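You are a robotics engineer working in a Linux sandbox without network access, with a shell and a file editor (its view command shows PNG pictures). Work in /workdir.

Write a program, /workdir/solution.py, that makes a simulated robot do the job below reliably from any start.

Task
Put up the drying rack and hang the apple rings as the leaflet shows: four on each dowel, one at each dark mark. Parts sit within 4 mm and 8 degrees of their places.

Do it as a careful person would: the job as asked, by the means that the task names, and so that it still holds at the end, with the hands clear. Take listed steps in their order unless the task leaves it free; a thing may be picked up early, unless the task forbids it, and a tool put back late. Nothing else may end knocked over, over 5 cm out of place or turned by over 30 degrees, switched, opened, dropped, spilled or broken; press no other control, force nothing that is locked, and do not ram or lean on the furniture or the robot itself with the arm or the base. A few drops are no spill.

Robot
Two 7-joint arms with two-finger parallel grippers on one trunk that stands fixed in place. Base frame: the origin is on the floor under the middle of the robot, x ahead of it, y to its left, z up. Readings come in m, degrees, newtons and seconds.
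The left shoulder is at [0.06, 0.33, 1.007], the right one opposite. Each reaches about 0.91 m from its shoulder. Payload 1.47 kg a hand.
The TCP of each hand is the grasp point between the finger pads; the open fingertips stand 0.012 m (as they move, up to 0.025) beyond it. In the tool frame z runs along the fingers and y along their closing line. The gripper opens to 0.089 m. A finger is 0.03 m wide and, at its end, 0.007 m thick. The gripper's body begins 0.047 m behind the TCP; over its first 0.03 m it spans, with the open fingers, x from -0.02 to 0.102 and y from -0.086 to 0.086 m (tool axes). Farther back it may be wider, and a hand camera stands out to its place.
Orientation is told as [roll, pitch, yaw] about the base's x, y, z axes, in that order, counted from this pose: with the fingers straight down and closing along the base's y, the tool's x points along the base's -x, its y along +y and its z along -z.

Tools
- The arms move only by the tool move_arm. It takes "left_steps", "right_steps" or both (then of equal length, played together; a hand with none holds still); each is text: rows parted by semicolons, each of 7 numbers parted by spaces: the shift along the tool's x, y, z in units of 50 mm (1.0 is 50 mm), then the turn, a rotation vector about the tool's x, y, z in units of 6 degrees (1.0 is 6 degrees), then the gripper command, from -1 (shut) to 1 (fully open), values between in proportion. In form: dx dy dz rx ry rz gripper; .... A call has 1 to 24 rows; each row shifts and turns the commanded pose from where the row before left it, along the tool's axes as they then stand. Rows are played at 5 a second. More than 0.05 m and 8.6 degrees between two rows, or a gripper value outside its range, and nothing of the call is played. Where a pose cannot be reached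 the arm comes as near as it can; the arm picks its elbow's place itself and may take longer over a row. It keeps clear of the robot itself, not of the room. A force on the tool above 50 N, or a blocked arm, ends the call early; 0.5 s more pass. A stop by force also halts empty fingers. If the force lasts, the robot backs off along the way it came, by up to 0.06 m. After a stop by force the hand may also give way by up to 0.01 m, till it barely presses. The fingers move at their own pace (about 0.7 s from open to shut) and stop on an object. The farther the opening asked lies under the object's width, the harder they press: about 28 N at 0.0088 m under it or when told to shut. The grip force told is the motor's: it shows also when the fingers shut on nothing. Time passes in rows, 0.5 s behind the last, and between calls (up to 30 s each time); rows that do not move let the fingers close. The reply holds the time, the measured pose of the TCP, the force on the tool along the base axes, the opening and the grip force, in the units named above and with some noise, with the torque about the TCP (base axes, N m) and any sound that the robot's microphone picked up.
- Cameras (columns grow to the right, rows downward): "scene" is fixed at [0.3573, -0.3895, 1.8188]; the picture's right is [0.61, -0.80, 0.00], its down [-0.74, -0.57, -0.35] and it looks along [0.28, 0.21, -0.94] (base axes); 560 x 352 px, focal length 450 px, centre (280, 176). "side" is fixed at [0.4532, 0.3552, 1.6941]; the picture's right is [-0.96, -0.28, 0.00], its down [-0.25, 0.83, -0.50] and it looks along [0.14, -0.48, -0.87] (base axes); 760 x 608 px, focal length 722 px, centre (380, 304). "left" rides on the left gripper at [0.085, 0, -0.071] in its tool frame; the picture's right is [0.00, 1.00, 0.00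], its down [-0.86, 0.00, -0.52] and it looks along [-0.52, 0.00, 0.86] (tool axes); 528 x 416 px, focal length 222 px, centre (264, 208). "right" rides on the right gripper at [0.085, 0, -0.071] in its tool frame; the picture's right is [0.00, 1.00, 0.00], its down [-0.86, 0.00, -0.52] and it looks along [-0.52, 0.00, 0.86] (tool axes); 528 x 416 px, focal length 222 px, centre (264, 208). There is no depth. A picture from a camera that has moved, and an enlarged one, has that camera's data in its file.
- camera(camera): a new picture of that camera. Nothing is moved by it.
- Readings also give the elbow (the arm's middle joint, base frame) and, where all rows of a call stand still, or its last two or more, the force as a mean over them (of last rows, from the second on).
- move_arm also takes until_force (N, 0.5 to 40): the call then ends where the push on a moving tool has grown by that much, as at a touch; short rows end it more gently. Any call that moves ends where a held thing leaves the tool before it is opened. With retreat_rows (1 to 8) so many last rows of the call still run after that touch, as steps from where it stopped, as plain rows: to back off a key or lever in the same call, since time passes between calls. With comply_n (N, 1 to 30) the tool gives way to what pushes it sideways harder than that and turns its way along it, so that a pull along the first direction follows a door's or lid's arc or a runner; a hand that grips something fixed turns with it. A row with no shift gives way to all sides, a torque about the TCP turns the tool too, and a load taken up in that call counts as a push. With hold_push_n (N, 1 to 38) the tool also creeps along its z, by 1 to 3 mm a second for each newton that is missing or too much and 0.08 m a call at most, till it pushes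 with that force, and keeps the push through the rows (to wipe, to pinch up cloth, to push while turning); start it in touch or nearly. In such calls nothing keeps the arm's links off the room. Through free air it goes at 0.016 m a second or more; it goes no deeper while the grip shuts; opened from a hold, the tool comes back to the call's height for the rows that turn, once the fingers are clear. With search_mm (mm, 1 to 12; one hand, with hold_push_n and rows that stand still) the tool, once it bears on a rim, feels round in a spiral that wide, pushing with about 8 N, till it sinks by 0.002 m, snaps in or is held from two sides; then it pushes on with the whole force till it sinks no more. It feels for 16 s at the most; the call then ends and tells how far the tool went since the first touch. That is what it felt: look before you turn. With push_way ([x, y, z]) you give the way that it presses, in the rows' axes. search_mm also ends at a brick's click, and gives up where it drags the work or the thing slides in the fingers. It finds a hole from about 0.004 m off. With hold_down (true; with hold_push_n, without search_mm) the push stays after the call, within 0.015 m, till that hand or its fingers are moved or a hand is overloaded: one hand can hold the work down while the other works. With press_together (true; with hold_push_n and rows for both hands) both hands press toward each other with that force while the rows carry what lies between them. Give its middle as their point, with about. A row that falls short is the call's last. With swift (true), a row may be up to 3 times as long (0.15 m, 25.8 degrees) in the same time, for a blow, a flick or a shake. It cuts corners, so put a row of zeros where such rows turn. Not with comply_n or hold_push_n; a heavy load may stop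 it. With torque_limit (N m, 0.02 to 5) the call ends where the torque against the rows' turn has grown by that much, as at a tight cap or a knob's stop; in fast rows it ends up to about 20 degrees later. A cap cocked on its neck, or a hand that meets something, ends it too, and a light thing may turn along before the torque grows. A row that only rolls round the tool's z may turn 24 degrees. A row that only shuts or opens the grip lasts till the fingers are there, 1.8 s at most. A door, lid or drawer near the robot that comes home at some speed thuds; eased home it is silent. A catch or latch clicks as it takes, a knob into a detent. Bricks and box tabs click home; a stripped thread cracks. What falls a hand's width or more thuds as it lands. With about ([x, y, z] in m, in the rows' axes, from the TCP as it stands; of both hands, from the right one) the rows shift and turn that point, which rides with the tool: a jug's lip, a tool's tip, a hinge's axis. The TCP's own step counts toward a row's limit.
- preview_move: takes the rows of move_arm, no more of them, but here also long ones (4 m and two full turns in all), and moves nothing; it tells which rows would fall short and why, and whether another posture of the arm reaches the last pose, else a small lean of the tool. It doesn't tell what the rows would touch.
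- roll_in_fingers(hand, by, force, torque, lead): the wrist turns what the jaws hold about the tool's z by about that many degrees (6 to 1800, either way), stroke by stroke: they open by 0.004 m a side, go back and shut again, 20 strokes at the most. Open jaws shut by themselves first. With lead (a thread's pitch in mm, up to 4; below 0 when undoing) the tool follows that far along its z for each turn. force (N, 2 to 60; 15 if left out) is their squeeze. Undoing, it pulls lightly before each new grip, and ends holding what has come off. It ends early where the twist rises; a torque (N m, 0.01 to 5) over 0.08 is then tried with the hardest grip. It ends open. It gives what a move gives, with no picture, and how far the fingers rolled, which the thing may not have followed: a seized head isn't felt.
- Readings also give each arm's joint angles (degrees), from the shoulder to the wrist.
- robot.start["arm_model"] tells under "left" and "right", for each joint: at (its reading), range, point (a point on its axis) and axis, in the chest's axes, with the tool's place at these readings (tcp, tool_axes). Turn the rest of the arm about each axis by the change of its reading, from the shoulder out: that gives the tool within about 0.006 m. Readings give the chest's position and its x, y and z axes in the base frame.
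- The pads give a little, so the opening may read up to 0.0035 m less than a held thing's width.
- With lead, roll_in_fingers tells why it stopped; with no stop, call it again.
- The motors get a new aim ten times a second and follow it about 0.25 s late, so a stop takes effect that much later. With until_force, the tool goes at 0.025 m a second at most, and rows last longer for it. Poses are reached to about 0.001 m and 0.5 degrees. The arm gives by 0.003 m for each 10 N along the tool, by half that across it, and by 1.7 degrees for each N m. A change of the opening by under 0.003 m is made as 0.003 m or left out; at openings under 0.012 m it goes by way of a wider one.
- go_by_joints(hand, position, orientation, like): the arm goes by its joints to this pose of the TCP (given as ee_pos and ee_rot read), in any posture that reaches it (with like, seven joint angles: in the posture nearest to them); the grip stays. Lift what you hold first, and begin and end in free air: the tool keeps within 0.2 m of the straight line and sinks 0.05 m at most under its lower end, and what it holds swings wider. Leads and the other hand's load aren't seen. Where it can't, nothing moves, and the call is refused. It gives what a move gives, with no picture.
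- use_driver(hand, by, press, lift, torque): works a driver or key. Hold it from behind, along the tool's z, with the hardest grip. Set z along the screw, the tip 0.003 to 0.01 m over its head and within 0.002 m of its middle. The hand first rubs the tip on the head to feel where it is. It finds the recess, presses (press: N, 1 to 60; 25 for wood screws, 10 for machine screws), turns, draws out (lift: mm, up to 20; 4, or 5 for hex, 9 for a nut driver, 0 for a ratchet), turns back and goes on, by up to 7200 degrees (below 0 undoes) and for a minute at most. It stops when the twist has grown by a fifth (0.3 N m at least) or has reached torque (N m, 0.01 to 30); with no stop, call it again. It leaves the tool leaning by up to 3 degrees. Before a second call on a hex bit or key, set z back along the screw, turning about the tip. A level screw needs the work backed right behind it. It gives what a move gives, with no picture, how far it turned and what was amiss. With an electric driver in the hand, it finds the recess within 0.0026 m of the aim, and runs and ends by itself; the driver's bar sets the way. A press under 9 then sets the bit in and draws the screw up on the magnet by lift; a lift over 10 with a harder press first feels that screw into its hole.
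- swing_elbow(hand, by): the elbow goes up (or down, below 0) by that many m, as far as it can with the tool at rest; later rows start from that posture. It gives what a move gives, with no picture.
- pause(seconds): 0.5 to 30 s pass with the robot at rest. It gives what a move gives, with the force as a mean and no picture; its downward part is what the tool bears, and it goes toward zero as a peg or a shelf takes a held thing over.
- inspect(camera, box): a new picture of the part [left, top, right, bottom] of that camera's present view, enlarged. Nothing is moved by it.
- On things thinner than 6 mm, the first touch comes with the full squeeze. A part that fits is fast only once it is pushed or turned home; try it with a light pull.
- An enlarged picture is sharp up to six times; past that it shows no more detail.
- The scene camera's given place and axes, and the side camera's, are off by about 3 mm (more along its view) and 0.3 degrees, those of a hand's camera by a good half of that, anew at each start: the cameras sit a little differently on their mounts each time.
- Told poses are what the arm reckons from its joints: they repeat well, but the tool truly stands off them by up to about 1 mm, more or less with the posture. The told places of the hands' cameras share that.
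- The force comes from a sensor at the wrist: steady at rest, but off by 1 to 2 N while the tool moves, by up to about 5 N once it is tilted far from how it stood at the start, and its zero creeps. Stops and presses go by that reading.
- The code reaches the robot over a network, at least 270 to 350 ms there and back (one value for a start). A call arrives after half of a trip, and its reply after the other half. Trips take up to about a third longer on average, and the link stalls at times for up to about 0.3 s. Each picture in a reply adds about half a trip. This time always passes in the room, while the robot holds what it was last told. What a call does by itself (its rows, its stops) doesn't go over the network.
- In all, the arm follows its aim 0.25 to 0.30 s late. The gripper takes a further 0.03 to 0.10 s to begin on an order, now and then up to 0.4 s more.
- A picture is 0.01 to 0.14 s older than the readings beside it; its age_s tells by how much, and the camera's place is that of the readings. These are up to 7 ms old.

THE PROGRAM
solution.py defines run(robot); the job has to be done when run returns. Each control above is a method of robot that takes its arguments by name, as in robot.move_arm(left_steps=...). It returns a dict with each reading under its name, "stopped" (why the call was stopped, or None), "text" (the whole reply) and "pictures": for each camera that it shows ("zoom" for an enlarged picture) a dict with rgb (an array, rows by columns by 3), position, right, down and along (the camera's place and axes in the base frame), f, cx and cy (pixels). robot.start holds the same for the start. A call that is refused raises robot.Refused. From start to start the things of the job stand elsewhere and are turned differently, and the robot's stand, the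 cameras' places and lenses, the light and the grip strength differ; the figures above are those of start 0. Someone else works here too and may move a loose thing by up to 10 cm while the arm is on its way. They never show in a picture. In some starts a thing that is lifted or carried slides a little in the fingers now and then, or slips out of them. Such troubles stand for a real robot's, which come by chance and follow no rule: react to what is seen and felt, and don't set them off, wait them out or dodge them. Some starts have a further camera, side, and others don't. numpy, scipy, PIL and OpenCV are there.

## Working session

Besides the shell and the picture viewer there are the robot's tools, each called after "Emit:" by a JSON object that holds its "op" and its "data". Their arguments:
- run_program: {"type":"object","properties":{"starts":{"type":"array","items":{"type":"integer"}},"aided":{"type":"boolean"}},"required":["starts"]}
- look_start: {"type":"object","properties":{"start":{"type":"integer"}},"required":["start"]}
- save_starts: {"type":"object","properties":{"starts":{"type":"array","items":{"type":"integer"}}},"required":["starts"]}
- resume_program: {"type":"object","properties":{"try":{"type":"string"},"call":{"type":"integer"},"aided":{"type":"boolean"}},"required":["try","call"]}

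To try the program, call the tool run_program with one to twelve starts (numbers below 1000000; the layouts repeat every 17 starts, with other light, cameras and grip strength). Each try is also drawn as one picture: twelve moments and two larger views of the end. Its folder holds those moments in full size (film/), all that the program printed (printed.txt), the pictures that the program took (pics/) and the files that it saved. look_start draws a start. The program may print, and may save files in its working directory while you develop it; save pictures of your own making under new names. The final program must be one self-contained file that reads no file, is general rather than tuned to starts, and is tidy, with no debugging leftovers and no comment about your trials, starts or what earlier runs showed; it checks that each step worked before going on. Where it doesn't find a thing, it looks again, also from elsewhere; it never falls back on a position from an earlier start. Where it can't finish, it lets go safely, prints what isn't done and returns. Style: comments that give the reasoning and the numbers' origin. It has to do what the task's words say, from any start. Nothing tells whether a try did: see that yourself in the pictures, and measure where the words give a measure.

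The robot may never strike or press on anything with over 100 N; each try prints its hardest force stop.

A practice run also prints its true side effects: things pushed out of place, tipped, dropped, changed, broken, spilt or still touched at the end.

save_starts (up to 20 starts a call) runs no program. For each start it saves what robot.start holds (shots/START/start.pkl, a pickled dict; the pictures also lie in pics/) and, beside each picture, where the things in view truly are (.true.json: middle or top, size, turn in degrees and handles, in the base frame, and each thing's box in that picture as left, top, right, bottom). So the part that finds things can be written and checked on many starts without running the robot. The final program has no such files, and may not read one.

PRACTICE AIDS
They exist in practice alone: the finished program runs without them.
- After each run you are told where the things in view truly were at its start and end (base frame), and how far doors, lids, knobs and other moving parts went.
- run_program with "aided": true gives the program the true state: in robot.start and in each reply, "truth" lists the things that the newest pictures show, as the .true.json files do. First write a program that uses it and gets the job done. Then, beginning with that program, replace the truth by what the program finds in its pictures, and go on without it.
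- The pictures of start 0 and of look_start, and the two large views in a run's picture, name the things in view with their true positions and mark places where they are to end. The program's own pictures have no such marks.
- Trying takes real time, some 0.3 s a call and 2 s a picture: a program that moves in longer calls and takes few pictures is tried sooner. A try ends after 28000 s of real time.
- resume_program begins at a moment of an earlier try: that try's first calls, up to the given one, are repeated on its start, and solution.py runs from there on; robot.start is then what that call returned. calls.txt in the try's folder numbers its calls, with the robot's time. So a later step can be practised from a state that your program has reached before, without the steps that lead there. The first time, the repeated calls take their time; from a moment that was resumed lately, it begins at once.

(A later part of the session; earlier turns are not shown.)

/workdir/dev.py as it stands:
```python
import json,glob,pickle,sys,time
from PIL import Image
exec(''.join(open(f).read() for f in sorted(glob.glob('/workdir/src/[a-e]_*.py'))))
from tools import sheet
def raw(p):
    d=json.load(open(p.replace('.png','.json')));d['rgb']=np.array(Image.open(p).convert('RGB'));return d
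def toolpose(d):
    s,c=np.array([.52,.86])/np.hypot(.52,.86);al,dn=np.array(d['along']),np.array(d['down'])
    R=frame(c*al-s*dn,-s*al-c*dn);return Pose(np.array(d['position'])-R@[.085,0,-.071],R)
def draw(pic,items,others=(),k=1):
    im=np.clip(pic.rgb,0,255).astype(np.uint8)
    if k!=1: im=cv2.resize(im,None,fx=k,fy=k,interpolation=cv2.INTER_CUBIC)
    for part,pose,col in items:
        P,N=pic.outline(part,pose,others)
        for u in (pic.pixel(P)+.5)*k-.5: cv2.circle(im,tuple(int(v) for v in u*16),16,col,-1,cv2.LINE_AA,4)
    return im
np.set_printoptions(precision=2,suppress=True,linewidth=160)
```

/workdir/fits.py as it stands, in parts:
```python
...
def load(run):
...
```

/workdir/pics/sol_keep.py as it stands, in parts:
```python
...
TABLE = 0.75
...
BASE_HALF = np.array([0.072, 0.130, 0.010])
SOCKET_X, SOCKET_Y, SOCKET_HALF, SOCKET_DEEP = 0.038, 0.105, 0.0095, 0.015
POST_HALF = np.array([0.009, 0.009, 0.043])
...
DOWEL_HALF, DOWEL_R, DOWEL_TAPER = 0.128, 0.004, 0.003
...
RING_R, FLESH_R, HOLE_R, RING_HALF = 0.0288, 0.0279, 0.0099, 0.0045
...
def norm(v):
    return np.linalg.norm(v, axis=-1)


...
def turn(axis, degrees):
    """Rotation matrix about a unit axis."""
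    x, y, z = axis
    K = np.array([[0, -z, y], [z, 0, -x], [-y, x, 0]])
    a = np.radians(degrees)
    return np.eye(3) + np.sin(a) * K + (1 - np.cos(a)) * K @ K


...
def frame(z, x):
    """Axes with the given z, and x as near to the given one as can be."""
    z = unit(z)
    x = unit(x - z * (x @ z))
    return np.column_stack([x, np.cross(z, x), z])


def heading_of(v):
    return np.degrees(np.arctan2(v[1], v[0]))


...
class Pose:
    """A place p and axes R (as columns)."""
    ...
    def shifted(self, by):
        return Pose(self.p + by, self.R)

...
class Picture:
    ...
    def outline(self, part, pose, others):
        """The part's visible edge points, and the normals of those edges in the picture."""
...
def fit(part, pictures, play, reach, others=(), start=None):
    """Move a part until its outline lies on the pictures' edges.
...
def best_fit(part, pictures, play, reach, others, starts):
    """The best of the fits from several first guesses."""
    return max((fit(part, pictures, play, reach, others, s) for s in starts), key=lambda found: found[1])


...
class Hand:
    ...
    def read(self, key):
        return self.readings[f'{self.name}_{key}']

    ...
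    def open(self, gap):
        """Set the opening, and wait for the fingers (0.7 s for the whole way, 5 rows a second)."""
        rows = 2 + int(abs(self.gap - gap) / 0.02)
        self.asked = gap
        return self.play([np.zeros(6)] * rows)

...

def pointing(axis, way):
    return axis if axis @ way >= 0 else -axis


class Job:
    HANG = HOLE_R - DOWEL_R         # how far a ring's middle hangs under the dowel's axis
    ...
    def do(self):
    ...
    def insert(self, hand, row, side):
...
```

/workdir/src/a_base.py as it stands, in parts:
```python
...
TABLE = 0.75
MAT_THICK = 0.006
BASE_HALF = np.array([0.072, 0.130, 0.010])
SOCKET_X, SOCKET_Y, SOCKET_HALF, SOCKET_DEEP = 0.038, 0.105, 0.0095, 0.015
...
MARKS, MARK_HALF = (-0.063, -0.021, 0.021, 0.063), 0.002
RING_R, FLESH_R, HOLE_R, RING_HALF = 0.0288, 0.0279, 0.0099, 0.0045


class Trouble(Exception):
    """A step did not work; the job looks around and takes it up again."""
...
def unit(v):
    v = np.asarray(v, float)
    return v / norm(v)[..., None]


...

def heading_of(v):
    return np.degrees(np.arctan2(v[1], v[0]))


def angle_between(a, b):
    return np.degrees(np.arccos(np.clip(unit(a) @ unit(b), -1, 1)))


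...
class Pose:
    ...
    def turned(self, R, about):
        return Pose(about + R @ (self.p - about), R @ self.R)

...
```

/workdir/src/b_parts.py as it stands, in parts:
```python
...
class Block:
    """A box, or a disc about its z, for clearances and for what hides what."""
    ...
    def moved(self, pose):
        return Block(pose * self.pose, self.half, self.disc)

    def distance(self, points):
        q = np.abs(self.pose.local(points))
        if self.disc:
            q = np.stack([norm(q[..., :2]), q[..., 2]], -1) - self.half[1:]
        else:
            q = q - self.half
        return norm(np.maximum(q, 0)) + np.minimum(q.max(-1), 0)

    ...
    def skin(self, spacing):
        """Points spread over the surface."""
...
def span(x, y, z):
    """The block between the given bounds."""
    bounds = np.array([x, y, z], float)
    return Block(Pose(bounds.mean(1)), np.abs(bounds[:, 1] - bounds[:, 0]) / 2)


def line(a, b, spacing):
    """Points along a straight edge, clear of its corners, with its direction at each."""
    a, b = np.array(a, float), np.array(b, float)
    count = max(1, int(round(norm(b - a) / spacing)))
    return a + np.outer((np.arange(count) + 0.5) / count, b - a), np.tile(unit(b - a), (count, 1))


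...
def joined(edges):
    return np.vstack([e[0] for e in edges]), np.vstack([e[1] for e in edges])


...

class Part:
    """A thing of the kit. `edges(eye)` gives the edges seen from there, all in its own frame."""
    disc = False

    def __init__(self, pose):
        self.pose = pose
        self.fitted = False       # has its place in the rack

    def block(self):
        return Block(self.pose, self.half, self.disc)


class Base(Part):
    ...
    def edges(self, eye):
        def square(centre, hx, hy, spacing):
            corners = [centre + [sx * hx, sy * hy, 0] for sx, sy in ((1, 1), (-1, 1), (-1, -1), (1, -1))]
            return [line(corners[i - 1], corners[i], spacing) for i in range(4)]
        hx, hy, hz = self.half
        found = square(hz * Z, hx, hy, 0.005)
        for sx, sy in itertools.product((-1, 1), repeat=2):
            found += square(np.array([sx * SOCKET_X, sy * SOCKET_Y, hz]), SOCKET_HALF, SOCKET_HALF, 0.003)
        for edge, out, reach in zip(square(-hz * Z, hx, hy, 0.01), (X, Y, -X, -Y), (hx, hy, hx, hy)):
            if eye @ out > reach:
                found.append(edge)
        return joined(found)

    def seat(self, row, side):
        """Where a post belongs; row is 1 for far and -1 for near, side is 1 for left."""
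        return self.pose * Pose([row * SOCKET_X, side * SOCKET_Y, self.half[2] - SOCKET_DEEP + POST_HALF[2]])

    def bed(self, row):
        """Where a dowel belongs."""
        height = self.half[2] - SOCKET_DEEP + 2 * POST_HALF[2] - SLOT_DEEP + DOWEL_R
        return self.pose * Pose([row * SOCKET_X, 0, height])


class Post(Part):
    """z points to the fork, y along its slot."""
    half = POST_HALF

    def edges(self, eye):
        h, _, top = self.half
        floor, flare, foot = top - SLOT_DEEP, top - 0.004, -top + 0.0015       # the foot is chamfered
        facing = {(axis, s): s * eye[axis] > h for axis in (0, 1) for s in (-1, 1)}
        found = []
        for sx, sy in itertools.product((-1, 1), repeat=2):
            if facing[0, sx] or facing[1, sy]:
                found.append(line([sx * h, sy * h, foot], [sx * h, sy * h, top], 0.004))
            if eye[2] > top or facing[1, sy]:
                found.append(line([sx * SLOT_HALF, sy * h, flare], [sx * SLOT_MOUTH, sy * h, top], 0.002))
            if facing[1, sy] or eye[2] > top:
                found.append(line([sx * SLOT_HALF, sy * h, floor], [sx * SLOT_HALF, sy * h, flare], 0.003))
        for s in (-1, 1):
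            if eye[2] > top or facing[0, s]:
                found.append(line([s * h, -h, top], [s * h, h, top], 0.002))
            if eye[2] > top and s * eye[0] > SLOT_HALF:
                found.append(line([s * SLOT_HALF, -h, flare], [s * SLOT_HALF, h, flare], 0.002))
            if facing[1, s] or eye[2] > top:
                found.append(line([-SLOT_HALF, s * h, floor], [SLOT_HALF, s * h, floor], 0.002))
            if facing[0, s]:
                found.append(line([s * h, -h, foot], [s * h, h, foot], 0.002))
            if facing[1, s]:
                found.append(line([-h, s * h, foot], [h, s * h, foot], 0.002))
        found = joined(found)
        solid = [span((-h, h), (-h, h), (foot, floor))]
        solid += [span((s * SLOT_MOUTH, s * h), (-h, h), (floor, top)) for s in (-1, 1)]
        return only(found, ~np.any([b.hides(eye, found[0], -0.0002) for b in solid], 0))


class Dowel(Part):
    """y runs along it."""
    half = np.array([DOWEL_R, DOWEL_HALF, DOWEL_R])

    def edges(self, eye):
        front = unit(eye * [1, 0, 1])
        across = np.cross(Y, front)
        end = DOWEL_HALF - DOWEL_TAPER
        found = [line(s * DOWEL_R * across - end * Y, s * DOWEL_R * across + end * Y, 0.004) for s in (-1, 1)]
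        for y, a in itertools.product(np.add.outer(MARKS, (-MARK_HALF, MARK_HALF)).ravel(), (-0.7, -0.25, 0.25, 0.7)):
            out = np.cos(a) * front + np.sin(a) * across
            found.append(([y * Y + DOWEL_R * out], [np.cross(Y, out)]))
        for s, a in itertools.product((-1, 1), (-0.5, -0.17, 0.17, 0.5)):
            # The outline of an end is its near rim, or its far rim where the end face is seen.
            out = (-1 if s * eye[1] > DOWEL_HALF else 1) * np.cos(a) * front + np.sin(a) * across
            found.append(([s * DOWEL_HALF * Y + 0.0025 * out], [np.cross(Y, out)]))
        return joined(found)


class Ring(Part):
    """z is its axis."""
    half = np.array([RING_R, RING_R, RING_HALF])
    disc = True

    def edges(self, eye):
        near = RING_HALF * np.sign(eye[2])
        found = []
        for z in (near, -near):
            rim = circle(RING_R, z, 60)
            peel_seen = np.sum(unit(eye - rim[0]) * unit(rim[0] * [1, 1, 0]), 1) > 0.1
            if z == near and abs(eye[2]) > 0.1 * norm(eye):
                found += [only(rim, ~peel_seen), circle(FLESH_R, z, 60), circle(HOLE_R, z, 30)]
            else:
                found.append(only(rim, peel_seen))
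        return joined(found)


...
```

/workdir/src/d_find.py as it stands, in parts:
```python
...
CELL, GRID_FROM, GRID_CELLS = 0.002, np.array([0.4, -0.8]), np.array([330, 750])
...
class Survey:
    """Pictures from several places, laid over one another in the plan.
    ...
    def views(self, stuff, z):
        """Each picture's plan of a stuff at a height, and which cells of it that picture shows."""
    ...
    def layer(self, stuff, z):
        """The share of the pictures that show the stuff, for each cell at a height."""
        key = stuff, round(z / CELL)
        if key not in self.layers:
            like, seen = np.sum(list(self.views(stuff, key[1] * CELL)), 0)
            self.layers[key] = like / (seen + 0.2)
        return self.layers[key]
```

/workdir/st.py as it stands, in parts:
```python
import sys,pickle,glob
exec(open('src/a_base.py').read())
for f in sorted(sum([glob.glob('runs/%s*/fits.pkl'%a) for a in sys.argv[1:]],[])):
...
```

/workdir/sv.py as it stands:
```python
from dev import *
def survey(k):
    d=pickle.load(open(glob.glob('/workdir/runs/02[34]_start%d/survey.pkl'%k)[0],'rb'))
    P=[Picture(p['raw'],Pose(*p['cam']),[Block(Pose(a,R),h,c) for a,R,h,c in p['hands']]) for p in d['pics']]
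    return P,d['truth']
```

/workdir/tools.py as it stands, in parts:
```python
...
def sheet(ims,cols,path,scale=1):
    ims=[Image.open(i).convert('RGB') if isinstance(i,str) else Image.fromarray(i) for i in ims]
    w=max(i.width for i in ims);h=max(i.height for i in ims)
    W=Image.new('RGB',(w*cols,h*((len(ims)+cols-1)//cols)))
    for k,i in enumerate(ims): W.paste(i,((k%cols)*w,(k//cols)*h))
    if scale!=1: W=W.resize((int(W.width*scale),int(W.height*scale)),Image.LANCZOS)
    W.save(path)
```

View /workdir/pics/a.png

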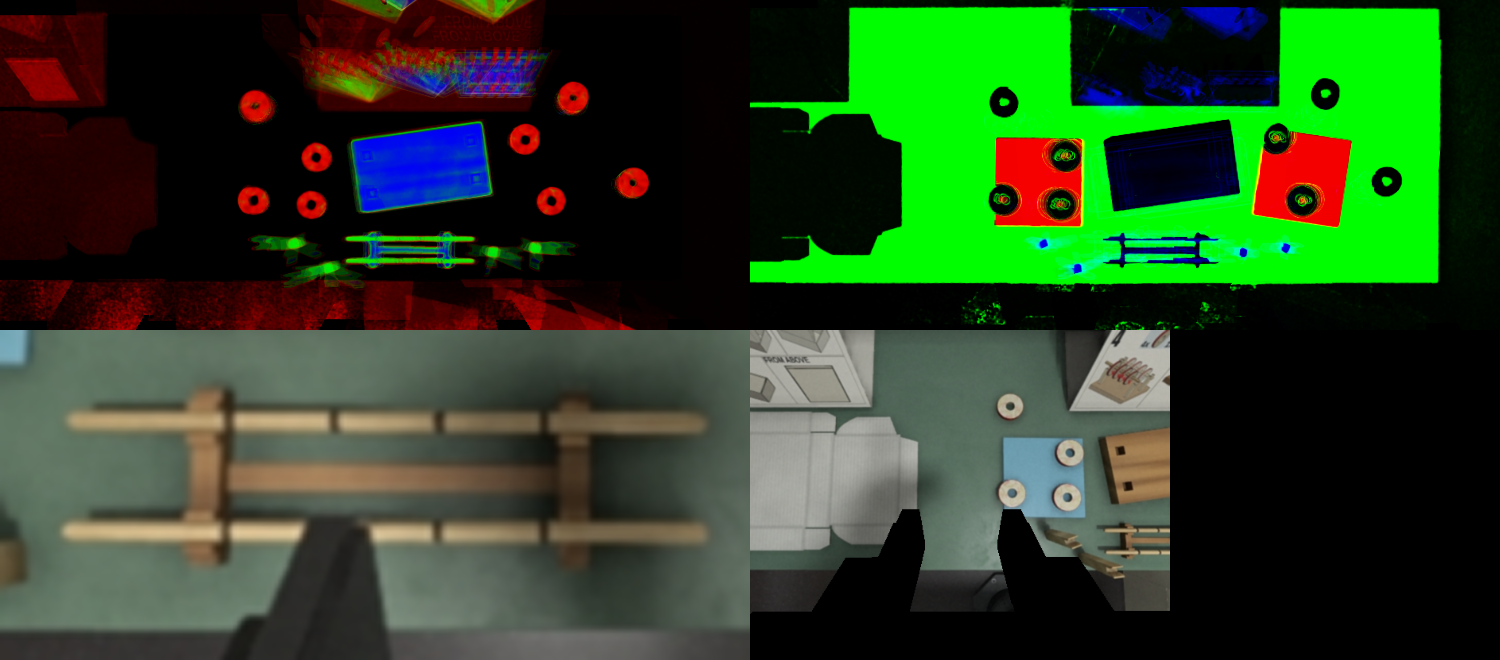

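```bash
cd /workdir && python - <<'E'
s=open('src/b_parts.py').read()
old=s[s.index('class Part:'):s.index('    def seat(self, row, side):')]
new='''def square(centre, hx, hy, spacing):
    corners = [centre + [sx * hx, sy * hy, 0] for sx, sy in ((1, 1), (-1, 1), (-1, -1), (1, -1))]
    return [line(corners[i - 1], corners[i], spacing) for i in range(4)]


def resting(part, floors, yaws, tilts=(0,)):
    """Poses over the origin in which a part, tilted about its x, touches a floor so high over the table."""
    for floor, tilt in itertools.product(floors, tilts):
        for yaw in yaws if tilt else yaws[:part.flat_yaws]:
            R = turn(Z, yaw) @ turn(X, tilt)
            yield Pose((TABLE + floor + np.abs(R[2]) @ part.half) * Z, R)


class Part:
    """A thing on the table. `edges(eye)` gives the edges seen from there, all in its own frame.

    To be found, it tells its stuff, the ways it may lie (first as laid out, then as after a
    fall), and how far a fit may move it from such a guess (see `fit`).
    """
    disc = False
    flat_yaws = None                # how many of the yaws look different while it is not tilted
    twins = [np.eye(3)]             # turns that change its edges but not its bulk

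    def __init__(self, pose):
        self.pose = pose
        self.fitted = False         # has its place in the rack

    def block(self):
        return Block(self.pose, self.half, self.disc)

    def solids(self):
        return [self.block()]

    def edges(self, eye):
        hx, hy, hz = self.half
        found = square(hz * Z, hx, hy, 0.005)
        for edge, out, reach in zip(square(-hz * Z, hx, hy, 0.01), (X, Y, -X, -Y), (hx, hy, hx, hy)):
            if eye @ out > reach:
                found.append(edge)
        return joined(found)


class Mat(Part):
    half, stuff, count = np.array([0.0875, 0.0875, 0.003]), 'mat', 2
    play = [0.006, 0.006, 0, 0, 0, 3]

    @classmethod
    def ways(cls):
        yield resting(cls, [0], range(0, 90, 4))


class Rest(Part):
    """The stand on which the dowels come: two notched bars and a tie."""
    half, stuff, count = np.array([0.036, 0.081, 0.0095]), 'dark wood', 1
    play = [0.003, 0.003, 0, 0, 0, 2]

    @classmethod
    def ways(cls):
        yield resting(cls, [0], range(-45, 45, 3))

    def solids(self):
        hx, hy, hz = self.half
        return [span((-hx, hx), (s * (hy - 0.012), s * hy), (-hz, hz)).moved(self.pose) for s in (-1, 1)]

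    def edges(self, eye):
        hx, hy, hz = self.half
        return joined([e for s in (-1, 1) for e in square(np.array([0, s * (hy - 0.006), hz]), hx, 0.006, 0.004)])


class Base(Part):
    """x points away from the robot, y to the left along the dowels."""
    half, stuff, count = BASE_HALF, 'dark wood', 1
    play = [0.006, 0.006, 0.0005, 0, 0, 3]

    @classmethod
    def ways(cls):
        yield resting(cls, [0], range(-45, 45, 3))

    def edges(self, eye):
        found = [super().edges(eye)]
        for sx, sy in itertools.product((-1, 1), repeat=2):
            found += square(np.array([sx * SOCKET_X, sy * SOCKET_Y, self.half[2]]), SOCKET_HALF, SOCKET_HALF, 0.003)
        return joined(found)

'''
s=s.replace(old,new)
s=s.replace('''    half = POST_HALF

''','''    half, stuff, count = POST_HALF, 'light wood', 4
    flat_yaws = 4
    twins = [turn(X, a) @ turn(Z, b) for a in (0, 180) for b in (0, 90)]

    @classmethod
    def ways(cls):
        yield resting(cls, [0], (0, 22, 45, 67))
        yield resting(cls, [0.003, 0.02], (0, 22, 45, 67, *range(5, 360, 10)), (0, 90, 77, 60))

    @property
    def upright(self):
        return self.pose.R[2, 2] > 0.99

    @property
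    def play(self):
        return [0.004, 0.004, 0.002, 0, 0, 15] if self.upright else [0.004, 0.004, 0.004, 6, 6, 6]

''')
s=s.replace('''    half = np.array([DOWEL_R, DOWEL_HALF, DOWEL_R])

''','''    half, stuff, count = np.array([DOWEL_R, DOWEL_HALF, DOWEL_R]), 'light wood', 2
    play = [0.004, 0.006, 0.004, 2, 0, 2]

    @classmethod
    def ways(cls):
        yield resting(cls, [0.014], range(-45, 45, 2))         # on the rest
        yield resting(cls, [0.003, 0.02], range(-90, 90, 3), (0, 5, -5, 14, -14))

''')
s=s.replace('''    half = np.array([RING_R, RING_R, RING_HALF])
    disc = True

''','''    half, stuff, count = np.array([RING_R, RING_R, RING_HALF]), 'apple', 8
    disc, flat_yaws = True, 1
    play = [0.004, 0.004, 0.004, 8, 8, 0]

    @classmethod
    def ways(cls):
        yield resting(cls, [0.004], [0])
        yield resting(cls, [0.003, 0.02], range(0, 360, 30), (0, 22, 45, 70, 90))

''')
open('src/b_parts.py','w').write(s)

s=open('src/d_find.py').read()
s+='''
    def table(self):
        """The cells in which nothing tall stands, and the row of the table's front edge."""
        bare = np.max([a[0] + b[0] for a, b in zip(self.views('table', TABLE), self.views('mat', TABLE))], 0) > 0.6
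        return cv2.morphologyEx(bare.astype(np.uint8), cv2.MORPH_OPEN, np.ones((7, 7)))

    def likeness(self, part):
        """For each cell: how much more of the part's stuff is inside it than round it, were it there."""
        size = np.abs(part.pose.R) @ part.half
        ticks = [CELL * np.arange(-n, n + 1) for n in (size[:2] / CELL).astype(int) + 5]
        cells = np.stack(np.meshgrid(*ticks, 0, indexing='ij'), -1)[:, :, 0]
        heights = part.pose.p[2] - np.arange(0.001 - size[2], size[2], 2 * part.half.min())
        out = np.array([np.min([s.distance(cells + z * Z) for s in part.solids()], 0) for z in heights])
        inside, halo = out < 0, (out > 0.002) & (out < 0.008)
        kernels = (inside / max(1, inside.sum()) - halo / halo.sum()).astype(np.float32)
        return sum(cv2.filter2D(self.layer(part.stuff, z), -1, k, borderType=cv2.BORDER_CONSTANT)
                   for z, k in zip(heights, kernels))

    def guesses(self, kind, ways, allowed):
        """The likely poses for a kind of part, the likeliest first."""
        ways = list(ways)
        best, which = np.zeros(GRID_CELLS, np.float32), np.zeros(GRID_CELLS, int)
        for i, way in enumerate(ways):
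            likeness = self.likeness(kind(way)) * allowed
            which[likeness > best] = i
            best = np.maximum(best, likeness)
        peaks = np.argwhere((best > 0.25) & (best == cv2.dilate(best, np.ones((9, 9)))))
        for cell in sorted(peaks, key=lambda cell: -best[tuple(cell)])[:20]:
            self.score = best[tuple(cell)]
            yield ways[which[tuple(cell)]].shifted(np.r_[GRID_FROM + CELL * cell, 0])
'''
open('src/d_find.py','w').write(s)
E
cat > s1.py <<'E'
from sv import *
NAME={Base:'rack base',Mat:'blue',Rest:'rest',Post:'forked',Dowel:'wooden dowel',Ring:'apple'}
for k in map(int,sys.argv[1:]):
    P,T=survey(k);S=Survey(P);known=[]
    g=S.table();rows=np.flatnonzero(g.sum(1)>.5*g.sum(1).max());allowed=cv2.morphologyEx(g,cv2.MORPH_CLOSE,np.ones((85,85)))
    for kind in (Base,Dowel,Rest,Post,Ring,Mat):
        t0=time.time();out=[];n=0
        for pose in S.guesses(kind,next(kind.ways()),allowed):
            if any(p.block().distance(pose.p)<.002 for p in known if type(p)==kind): continue
            part=kind(pose);oth=[p.block() for p in known if not isinstance(p,(Rest,Mat))]
            q,sup,cnt=best_fit(part,P,part.play,.006,oth,[pose]) if kind!=Post else max((fit(Post(pose*Pose(0*Z,R)),P,part.play,.004,oth) for R in Post.twins[:2]),key=lambda f:f[1])
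            tr=[t for t in T if NAME[kind] in t['name']];t=min(tr,key=lambda t:norm(t['centre']-q.p));m=90 if kind==Mat else 180
            dy=(heading_of(q.R[:,0])-t['yaw']-90+m/2)%m-m/2 if kind!=Ring else np.degrees(np.arccos(abs(q.R[2,2])))-t['tilt']
            out.append('%s%.2f/%.2f e%.1f a%.0f'%('' if n<kind.count else '|',S.score,sup,1e3*norm(t['centre']-q.p),dy));n+=1
            part.pose=q
            if n<=kind.count: known.append(part)
            else: break
        print(k,kind.__name__,'%.1fs'%(time.time()-t0),'  '.join(out))
E
python s1.py 15 0 9
```

```text
15 Base 0.4s 0.81/0.91 e0.8 a0
15 Dowel 0.6s 0.70/0.80 e1.3 a-0  0.67/0.80 e1.3 a-0  |0.34/0.61 e210.4 a8
15 Rest 0.3s 0.25/0.00 e218.0 a8
15 Post 0.7s 0.52/0.58 e1.0 a1  0.51/0.56 e0.8 a-2  0.51/0.68 e0.9 a0  0.47/0.65 e0.7 a4  |0.26/0.20 e71.1 a-13
15 Ring 0.4s 0.70/0.92 e1.5 a1  0.67/0.91 e2.2 a1  0.67/0.92 e1.4 a1  0.66/0.93 e2.2 a1  0.65/0.83 e0.7 a1  0.65/0.95 e4.0 a1  0.62/0.94 e3.8 a1  0.56/0.83 e1.5 a1
15 Mat 0.4s 0.75/0.83 e0.6 a-1  0.66/0.77 e0.3 a0
0 Base 0.4s 0.76/0.86 e1.3 a0
0 Dowel 0.7s 0.70/0.81 e1.4 a0  0.68/0.81 e1.0 a0  |0.34/0.57 e187.4 a-4
0 Rest 0.3s 0.26/0.00 e190.3 a-3
0 Post 0.6s 0.52/0.63 e1.3 a-3  0.49/0.59 e1.5 a2  0.49/0.49 e1.0 a-5  0.48/0.60 e1.4 a-1
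0 Ring 0.4s 0.74/0.92 e1.2 a-1  0.69/0.81 e2.2 a1  0.69/0.86 e2.1 a1  0.67/0.89 e1.0 a1  0.66/0.87 e1.2 a1  0.66/0.92 e1.9 a0  0.66/0.88 e1.7 a1  0.65/0.83 e2.6 a0
0 Mat 0.4s 0.66/0.80 e1.6 a0  0.65/0.77 e1.1 a0
9 Base 0.4s 0.78/0.80 e2.0 a-0
9 Dowel 0.7s 0.65/0.81 e1.8 a-0  0.64/0.81 e2.2 a-0  |0.31/0.62 e196.5 a-9
9 Rest 0.3s 
9 Post 0.6s 0.55/0.53 e1.4 a-2  0.55/0.53 e1.8 a-4  0.49/0.51 e2.1 a-3  0.48/0.56 e2.2 a0
9 Ring 0.4s 0.70/0.81 e4.0 a-1  0.68/0.91 e1.9 a2  0.67/0.92 e2.2 a0  0.65/0.82 e2.1 a1  0.65/0.83 e1.9 a1  0.60/0.81 e3.2 a2  0.60/0.88 e2.6 a0  0.59/0.90 e2.3 a1
9 Mat 0.4s 0.70/0.86 e1.4 a0  0.59/0.61 e1.8 a0
```

```bash
cd /workdir && cp -r src src_021 && python - <<'E'
s=open('src/b_parts.py').read()
s=s[:s.index('class Rest(Part):')]+s[s.index('class Base(Part):'):]
s=s.replace('''    def solids(self):
        return [self.block()]

''','')
s=s.replace("        self.fitted = False         # has its place in the rack\n","        self.carried = False\n")
open('src/b_parts.py','w').write(s)
s=open('src/a_base.py').read()
s=s.replace("MAT_THICK = 0.006\n","MAT_HALF = np.array([0.0875, 0.0875, 0.003])\nREST_HALF, REST_SEAT = np.array([0.036, 0.081, 0.0095]), 0.014      # the dowels' stand, and its notches' height\n")
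s=s.replace("RING_HALF = 0.0288, 0.0279, 0.0099, 0.0045\n","RING_HALF = 0.0288, 0.0279, 0.0099, 0.0045\nHANG = HOLE_R - DOWEL_R             # how far a ring's middle hangs under the dowel's axis\nROWS = SIDES = (1, -1)              # far and near; left and right\n")
s=s.replace('''def heading_of(v):''','''def pointing(axis, way):
    return axis if axis @ way >= 0 else -axis


def heading_of(v):''')
open('src/a_base.py','w').write(s)
s=open('src/b_parts.py').read()
s=s.replace("np.array([0.0875, 0.0875, 0.003]), 'mat'","MAT_HALF, 'mat'").replace("resting(cls, [0.014], range(-45, 45, 2))         # on the rest","resting(cls, [REST_SEAT], range(-45, 45, 2))")
open('src/b_parts.py','w').write(s)
s=open('src/d_find.py').read()
s=s.replace('''    def table(self):
        """The cells in which nothing tall stands, and the row of the table's front edge."""
''','''    def bare(self):
        """The cells in which some picture shows the table or a mat."""
''').replace("np.ones((7, 7))","np.ones((5, 5))")
s=s.replace("np.array([np.min([s.distance(cells + z * Z) for s in part.solids()], 0) for z in heights])","np.array([part.block().distance(cells + z * Z) for z in heights])")
s=s.replace("(best > 0.25)","(best > 0.3)")
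open('src/d_find.py','w').write(s)
E
cat > src/e_world.py <<'E'
# ---------------------------------------------------------------- what is where

class World:
    """The things on the table. How far the job has come is read from where they are."""
    KINDS = (Base, Post, Dowel, Ring, Mat)          # those that hide others first

    def __init__(self):
        self.things = []
        self.rest = []                              # the block of the dowels' stand, once it is known
        self.bare = np.zeros(GRID_CELLS, np.uint8)
        self.table = None                           # the cells that belong to the table's top
        self.tall = None                            # each cell's distance to walls, leaflets and the like

    def all(self, kind):
        return [t for t in self.things if type(t) is kind]

    def parts(self):
        return [t for t in self.things if type(t) is not Mat]

    def others(self, part):
        return [p.block() for p in self.parts() if p is not part]

    def forget(self, *parts):
        self.things = [t for t in self.things if t not in parts]

    def missing(self):
        return [kind for kind in self.KINDS if len(self.all(kind)) < kind.count]

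    @property
    def base(self):
        return next(iter(self.all(Base)), None)

    # -- the rack

    def post_in(self, row, side):
        seat = self.base.seat(row, side)
        return next((p for p in self.all(Post) if not p.carried and norm(p.pose.p - seat.p) < SOCKET_DEEP / 2
                     and abs(p.pose.R[:, 1] @ seat.R[:, 1]) > 0.9), None)

    def dowel_in(self, row):
        bed = self.base.bed(row)
        return next((d for d in self.all(Dowel) if not d.carried and abs(d.pose.R[:, 1] @ bed.R[:, 1]) > 0.998
                     and np.all(np.abs(bed.local(d.pose.p)) < [0.006, 0.032, 0.006])), None)

    def rings_on(self, dowel, toward=1):
        """The rings round a dowel, in their order toward a side."""
        rings = [r for r in self.all(Ring) if np.all(np.abs(dowel.pose.local(r.pose.p)) < [HOLE_R, DOWEL_HALF, HOLE_R])
                 and abs(r.pose.R[:, 2] @ dowel.pose.R[:, 1]) > 0.6]
        return sorted(rings, key=lambda r: toward * r.pose.p @ pointing(dowel.pose.R[:, 1], Y))

    def loose(self, kind):
        placed = [self.post_in(row, side) for row in ROWS for side in SIDES] + [self.dowel_in(row) for row in ROWS]
        placed += [ring for dowel in self.all(Dowel) for ring in self.rings_on(dowel)]
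        return [p for p in self.all(kind) if not p.carried and p not in placed]

    # -- measuring

    def in_sight(self, part, pictures):
        return sum(len(p.outline(part, part.pose, self.others(part))[0]) for p in pictures) >= 15

    def measure(self, part, pictures, play, reach=0.004, needed=0.6, starts=()):
        """Refine a part's pose from pictures; False if they do not show it there."""
        pose, support, _ = best_fit(part, pictures, play, reach, self.others(part), [part.pose, *starts])
        if support >= needed:
            part.pose = pose
        return support >= needed

    def seek(self, part, pictures, guesses, play, reach=0.004, needed=0.6):
        """The same for a part that may be at any of some poses."""
        others = self.others(part)
        pose, support, _ = max((fit(type(part)(g), pictures, play, reach, others) for g in guesses), key=lambda f: f[1])
        if support >= needed:
            part.pose = pose
        return support >= needed

    def ground(self, part):
        """A part lies on something, which tells its height better than the pictures do."""
        up = part.pose.R[:, np.abs(part.pose.R[2]).argmax()]
        up = pointing(up, Z)
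        if 0 < angle_between(up, Z) < (3 if part.disc else 1):
            part.pose = part.pose.turned(turn(unit(np.cross(up, Z)), angle_between(up, Z)), part.pose.p)
        points = part.block().skin(0.01)
        gaps = [points[:, 2] - TABLE]
        for floor in self.all(Mat) + self.all(Base):
            local = floor.pose.local(points)
            gaps.append(local[np.all(np.abs(local[:, :2]) < floor.half[:2], 1), 2] - floor.half[2])
        if type(part) is Dowel:
            gaps.append(points[:, 2] - TABLE - REST_SEAT)
        gaps = np.concatenate(gaps)
        if np.any(np.abs(gaps) < 0.004):
            part.pose = part.pose.shifted(-gaps[gaps > -0.004].min() * Z)

    # -- finding

    def distance_to_tall(self, points):
        if self.tall is None:
            return np.ones(len(points))
        cells = np.clip(np.rint((points[:, :2] - GRID_FROM) / CELL).astype(int), 0, GRID_CELLS - 1)
        return self.tall[cells[:, 0], cells[:, 1]]

    def map_table(self, survey):
        """What hides more of the table than the kit can (0.25 m square) counts as tall. A wall
        beside the table is taken to go on toward the robot."""
        self.bare |= survey.bare()
        widths = self.bare.sum(1)
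        front = np.argmax(widths > widths.max() / 2)
        self.bare[:front] = 0
        self.table = cv2.morphologyEx(self.bare, cv2.MORPH_CLOSE, np.ones((125, 125)))
        self.table[:front] = 0
        free = self.table.copy()
        free[:front + 10] = self.table[front:front + 20].max(0)
        self.tall = cv2.distanceTransform(free, cv2.DIST_L2, 5) * CELL

    def ways(self, kind):
        """How a part may lie, in groups from the likely to the unlikely."""
        usual, *fallen = kind.ways()
        yield usual
        if kind is Post and self.base:
            yield [Pose(self.base.seat(1, 1).p * Z, self.base.pose.R)]
        if kind is Dowel and self.base:
            yield [Pose(self.base.bed(1).p * Z, self.base.pose.R)]
        if kind is Ring and self.all(Dowel):
            yield [Pose((d.pose.p[2] - HANG) * Z, turn(Z, askew) @ frame(d.pose.R[:, 1], Z))
                   for d in self.all(Dowel) for askew in (0, -15, 15)]
        yield from fallen

    def confirm(self, part, survey):
        twins = [part.pose * Pose(np.zeros(3), R) for R in part.twins]
        return self.seek(part, survey.pictures, twins, part.play, 0.005, needed=0.42)

    def take_stock(self, pictures, kinds=KINDS):
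        """Keep what the pictures confirm or do not show, and search them for the rest."""
        survey = Survey(pictures)
        self.map_table(survey)
        for thing in [t for t in self.things if not t.carried and self.in_sight(t, pictures)]:
            if not self.confirm(thing, survey):
                self.forget(thing)
        for kind in kinds:
            for ways in self.ways(kind):
                for guess in survey.guesses(kind, ways, self.table) if kind in self.missing() else ():
                    thing = kind(guess)
                    if kind in self.missing() and self.is_vacant(thing) and self.confirm(thing, survey) and self.is_vacant(thing):
                        self.things.append(thing)
        if self.base:
            for part in self.loose(Post) + self.loose(Dowel) + self.loose(Ring):
                self.ground(part)
            self.place_rest()

    def is_vacant(self, thing):
        """Whether nothing known is where a thing would be; a dowel may pass through a ring."""
        points = Block(thing.pose, thing.half / 2).skin(0.01)
        return not any(np.mean(t.block().distance(points) < 0) > 0.3 for t in self.things
                       if {type(t), type(thing)} != {Ring, Dowel} and (type(t) is Mat) == (type(thing) is Mat))

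    def place_rest(self):
        """The stand lies midway under its two dowels, 44 mm apart; under one, on either side."""
        on_it = [d.pose for d in self.loose(Dowel) if abs(d.pose.p[2] - DOWEL_R - TABLE - REST_SEAT) < 0.001]
        if on_it and not all(self.rest and self.rest[0].distance(p.p) < 0 for p in on_it):
            middle = np.mean([p.p for p in on_it], 0) * [1, 1, 0] + (TABLE + REST_HALF[2]) * Z
            self.rest = [Block(Pose(middle, on_it[0].R), REST_HALF + 0.022 * X * (len(on_it) == 1))]


E
cat > s2.py <<'E'
from sv import *
NAME={Base:'rack base',Mat:'blue',Post:'forked',Dowel:'wooden dowel',Ring:'apple'}
E={}
for k in map(int,sys.argv[1:]):
    P,T=survey(k);w=World();t0=time.time();w.take_stock(P[:2],[Base]);b0=w.base and w.base.pose.p;w.take_stock(P);bad=[]
    for p in w.things:
        kind=type(p);q=p.pose;t=min([t for t in T if NAME[kind] in t['name']],key=lambda t:norm(t['centre']-q.p));m=90 if kind==Mat else 180
        dy=(heading_of(q.R[:,0])-t['yaw']-90+m/2)%m-m/2 if kind!=Ring else np.degrees(np.arccos(min(1,abs(q.R[2,2]))))-t['tilt']
        e=np.r_[1e3*(q.p-t['centre']),dy];E.setdefault(kind.__name__,[]).append(e)
        if norm(e[:3])>3.5 or abs(dy)>(6 if kind==Post else 3): bad.append((kind.__name__,e.round(1).tolist(),t['tilt']))
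    print(k,'%.0fs'%(time.time()-t0),'base first',b0 is not None,'missing',[x.__name__ for x in w.missing()],len(w.rest),bad)
    np.save('pics/tall%d.npy'%k,w.tall);pickle.dump(dict(things=[(type(p).__name__,p.pose.p,p.pose.R) for p in w.things],rest=[(b.pose.p,b.pose.R,b.half) for b in w.rest],tall=w.tall,table=w.table),open('pics/world%d.pkl'%k,'wb'))
for n,e in E.items(): print(n,'mean',np.mean(e,0),'sd',np.std(e,0),'max',np.abs(e).max(0))
E
(python s2.py 0 1 2 3 4 5 6 7 8 > pics/m_a.txt 2>&1 & python s2.py 9 10 11 12 13 14 15 16 > pics/m_b.txt 2>&1; wait); cat pics/m_a.txt pics/m_b.txt
```

```text
0 4s base first True missing [] 1 [('Post', [-0.9, 1.0, 0.0, 87.4], 0)]
1 4s base first True missing [] 1 [('Post', [0.2, -0.9, 0.0, 88.6], 0), ('Post', [-0.9, 1.2, 0.0, 86.1], 0), ('Post', [-0.5, 1.1, 0.0, -89.9], 0)]
2 4s base first True missing [] 1 [('Post', [-0.5, -0.5, 0.0, 86.8], 0), ('Post', [-0.9, -0.7, 0.0, 86.8], 0)]
3 4s base first True missing [] 1 [('Ring', [-1.5, 0.7, 2.2, 3.4], 0), ('Ring', [-1.6, -0.0, 2.2, 3.4], 0)]
4 4s base first True missing [] 1 [('Post', [-0.4, -0.3, 0.0, 88.2], 0)]
5 4s base first True missing [] 1 []
6 3s base first True missing [] 1 [('Post', [-1.3, -0.1, 0.0, -88.1], 0)]
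7 3s base first True missing [] 1 [('Post', [-0.3, 0.7, 0.0, -89.8], 0), ('Post', [0.3, 0.7, 0.0, -89.2], 0), ('Ring', [-0.9, 0.2, 4.0, 7.0], 0)]
8 4s base first True missing [] 1 [('Post', [-1.0, -0.6, 0.0, 88.5], 0), ('Post', [-0.4, -0.6, 0.0, 82.9], 0)]
Base mean [-0.44  0.23  0.3   0.23] sd [0.61 0.62 0.89 0.3 ] max [1.48 1.28 1.67 0.54]
Post mean [-0.65 -0.03 -0.    9.31] sd [ 0.61  0.7   0.   49.83] max [ 1.68  1.37  0.   89.93]
Dowel mean [-0.93  0.16  0.    0.17] sd [0.43 0.68 0.   0.35] max [1.61 1.3  0.   0.71]
Ring mean [-0.45  0.21  0.53  0.15] sd [0.92 0.79 0.54 1.03] max [2.49 1.93 3.96 7.  ]
Mat mean [-0.61  0.29  0.    0.02] sd [0.9  0.72 0.   0.32] max [2.12 1.72 0.   0.76]
9 4s base first True missing [] 1 [('Post', [-0.8, -0.3, 0.0, 87.1], 0), ('Post', [-1.6, -0.5, 0.0, -89.7], 0)]
10 4s base first True missing [] 1 []
11 4s base first True missing [] 1 [('Post', [-0.9, -1.0, 0.0, 6.1], 0), ('Post', [-0.3, 0.7, 0.0, -89.9], 0)]
12 4s base first True missing [] 1 [('Post', [-1.3, 0.5, 0.0, 87.6], 0), ('Post', [-1.3, -0.3, 0.0, -88.8], 0)]
13 4s base first True missing [] 1 [('Post', [-0.7, 0.3, 0.0, -89.5], 0), ('Post', [-0.8, 1.0, 0.0, -86.6], 0)]
Traceback (most recent call last):
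  File "/workdir/s2.py", line 5, in <module>
    P,T=survey(k);w=World();t0=time.time();w.take_stock(P[:2],[Base]);b0=w.base and w.base.pose.p;w.take_stock(P);bad=[]
                                                                                                  ~~~~~~~~~~~~^^^
  File "<string>", line 748, in take_stock
  File "<string>", line 735, in confirm
  File "<string>", line 677, in seek
  File "<string>", line 677, in <genexpr>
  File "<string>", line 474, in fit
  File "<string>", line 434, in outline
  File "<string>", line 307, in edges
  File "<string>", line 185, in joined
ValueError: need at least one array to concatenate
```

```bash
cd /workdir && python - <<'E'
s=open('src/b_parts.py').read()
s=s.replace("    twins = [np.eye(3)]             # turns that change its edges but not its bulk\n","")
s=s.replace('''    def edges(self, eye):
        hx, hy, hz = self.half
        found = square(hz * Z''','''    def twins(self):
        """The poses in which it fills the same space."""
        return [self.pose]

    def edges(self, eye):
        hx, hy, hz = self.half
        found = square(hz * Z''')
s=s.replace("    twins = [turn(X, a) @ turn(Z, b) for a in (0, 180) for b in (0, 90)]\n","")
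s=s.replace('''    def edges(self, eye):
        h, _, top = self.half''','''    def twins(self):
        flips = (0,) if self.upright else (0, 180)
        return [self.pose * Pose(np.zeros(3), turn(X, a) @ turn(Z, b)) for a in flips for b in (0, 90)]

    def edges(self, eye):
        h, _, top = self.half''')
s=s.replace('''            if facing[0, s]:
                found.append(line([s * h, -h, foot]''','''            if facing[0, s] or eye[2] < top:
                found.append(line([s * h, -h, foot]''').replace('''            if facing[1, s]:
                found.append(line([-h, s * h, foot]''','''            if facing[1, s] or eye[2] < top:
                found.append(line([-h, s * h, foot]''')
open('src/b_parts.py','w').write(s)
s=open('src/e_world.py').read()
s=s.replace('''        twins = [part.pose * Pose(np.zeros(3), R) for R in part.twins]
        return self.seek(part, survey.pictures, twins, part.play''','''        return self.seek(part, survey.pictures, part.twins(), part.play''')
open('src/e_world.py','w').write(s)
s=open('s2.py').read()
s=s.replace("        if norm(e[:3])","""        if kind==Post:
            f=[fit(Post(g),P,p.play,.005,w.others(p))[1] for g in p.twins()];E.setdefault('margin',[]).append([f[0],f[0]-f[1]])
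        if norm(e[:3])""").replace("'max',np.abs(e).max(0))","'max',np.abs(e).max(0),'min',np.min(e,0))")
open('s2.py','w').write(s)
E
(python s2.py 0 1 2 3 4 5 6 7 8 > pics/m_a.txt 2>&1 & python s2.py 9 10 11 12 13 14 15 16 > pics/m_b.txt 2>&1; wait); cat pics/m_a.txt pics/m_b.txt | grep -v "missing \[\] 1 \[\]"
python - <<'E'
import numpy as np,sys;sys.path.insert(0,'/workdir')
from tools import sheet
sheet([np.dstack([(np.load('/workdir/pics/tall%d.npy'%k)*900).clip(0,200)+55*(np.load('/workdir/pics/tall%d.npy'%k)>0)]*3).astype(np.uint8)[::-1,::-1] for k in range(17)],5,'/workdir/pics/a.png',.35)
E
```

```text
3 4s base first True missing [] 1 [('Ring', [-1.5, 0.7, 2.2, 3.4], 0), ('Ring', [-1.6, -0.0, 2.2, 3.4], 0)]
7 4s base first True missing [] 1 [('Ring', [-0.9, 0.2, 4.0, 7.0], 0)]
Base mean [-0.44  0.23  0.3   0.23] sd [0.61 0.62 0.89 0.3 ] max [1.48 1.28 1.67 0.54] min [-1.48 -0.84 -1.32 -0.25]
Post mean [-0.67 -0.06 -0.   -0.56] sd [0.62 0.67 0.   2.48] max [1.68 1.37 0.   5.55] min [-1.68 -1.37 -0.   -5.55]
margin mean [0.58 0.09] sd [0.05 0.03] max [0.67 0.14] min [0.47 0.04]
Dowel mean [-0.93  0.16  0.    0.17] sd [0.43 0.68 0.   0.35] max [1.61 1.3  0.   0.71] min [-1.61 -1.02  0.   -0.71]
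Ring mean [-0.45  0.21  0.53  0.15] sd [0.92 0.79 0.54 1.03] max [2.49 1.93 3.96 7.  ] min [-2.49 -1.93 -0.37 -1.05]
Mat mean [-0.61  0.29  0.    0.02] sd [0.9  0.72 0.   0.32] max [2.12 1.72 0.   0.76] min [-2.12 -0.87  0.   -0.76]
11 4s base first True missing [] 1 [('Post', [-0.9, -1.0, 0.0, 6.1], 0)]
14 4s base first True missing [] 1 [('Post', [0.2, -0.2, 0.0, -7.2], 0)]
Base mean [-0.92 -0.37 -0.1  -0.08] sd [0.47 0.86 0.82 0.28] max [1.74 2.14 1.35 0.45] min [-1.74 -2.14 -1.12 -0.45]
Post mean [-0.94 -0.12 -0.   -0.37] sd [0.51 0.62 0.   2.73] max [1.7  1.37 0.   7.23] min [-1.7  -1.37 -0.   -7.23]
margin mean [0.59 0.09] sd [0.04 0.03] max [0.67 0.13] min [0.51 0.02]
Dowel mean [-1.12 -0.29  0.   -0.05] sd [0.6  0.67 0.   0.3 ] max [2.   1.37 0.   0.44] min [-2.   -1.37  0.   -0.44]
Ring mean [-0.91 -0.29  0.42 -0.  ] sd [0.74 0.87 0.24 0.18] max [3.33 2.03 0.94 0.75] min [-3.33 -2.03 -0.94 -0.75]
Mat mean [-0.85 -0.66  0.    0.09] sd [0.55 0.63 0.   0.3 ] max [1.74 2.14 0.   0.62] min [-1.74 -2.14  0.   -0.62]
```

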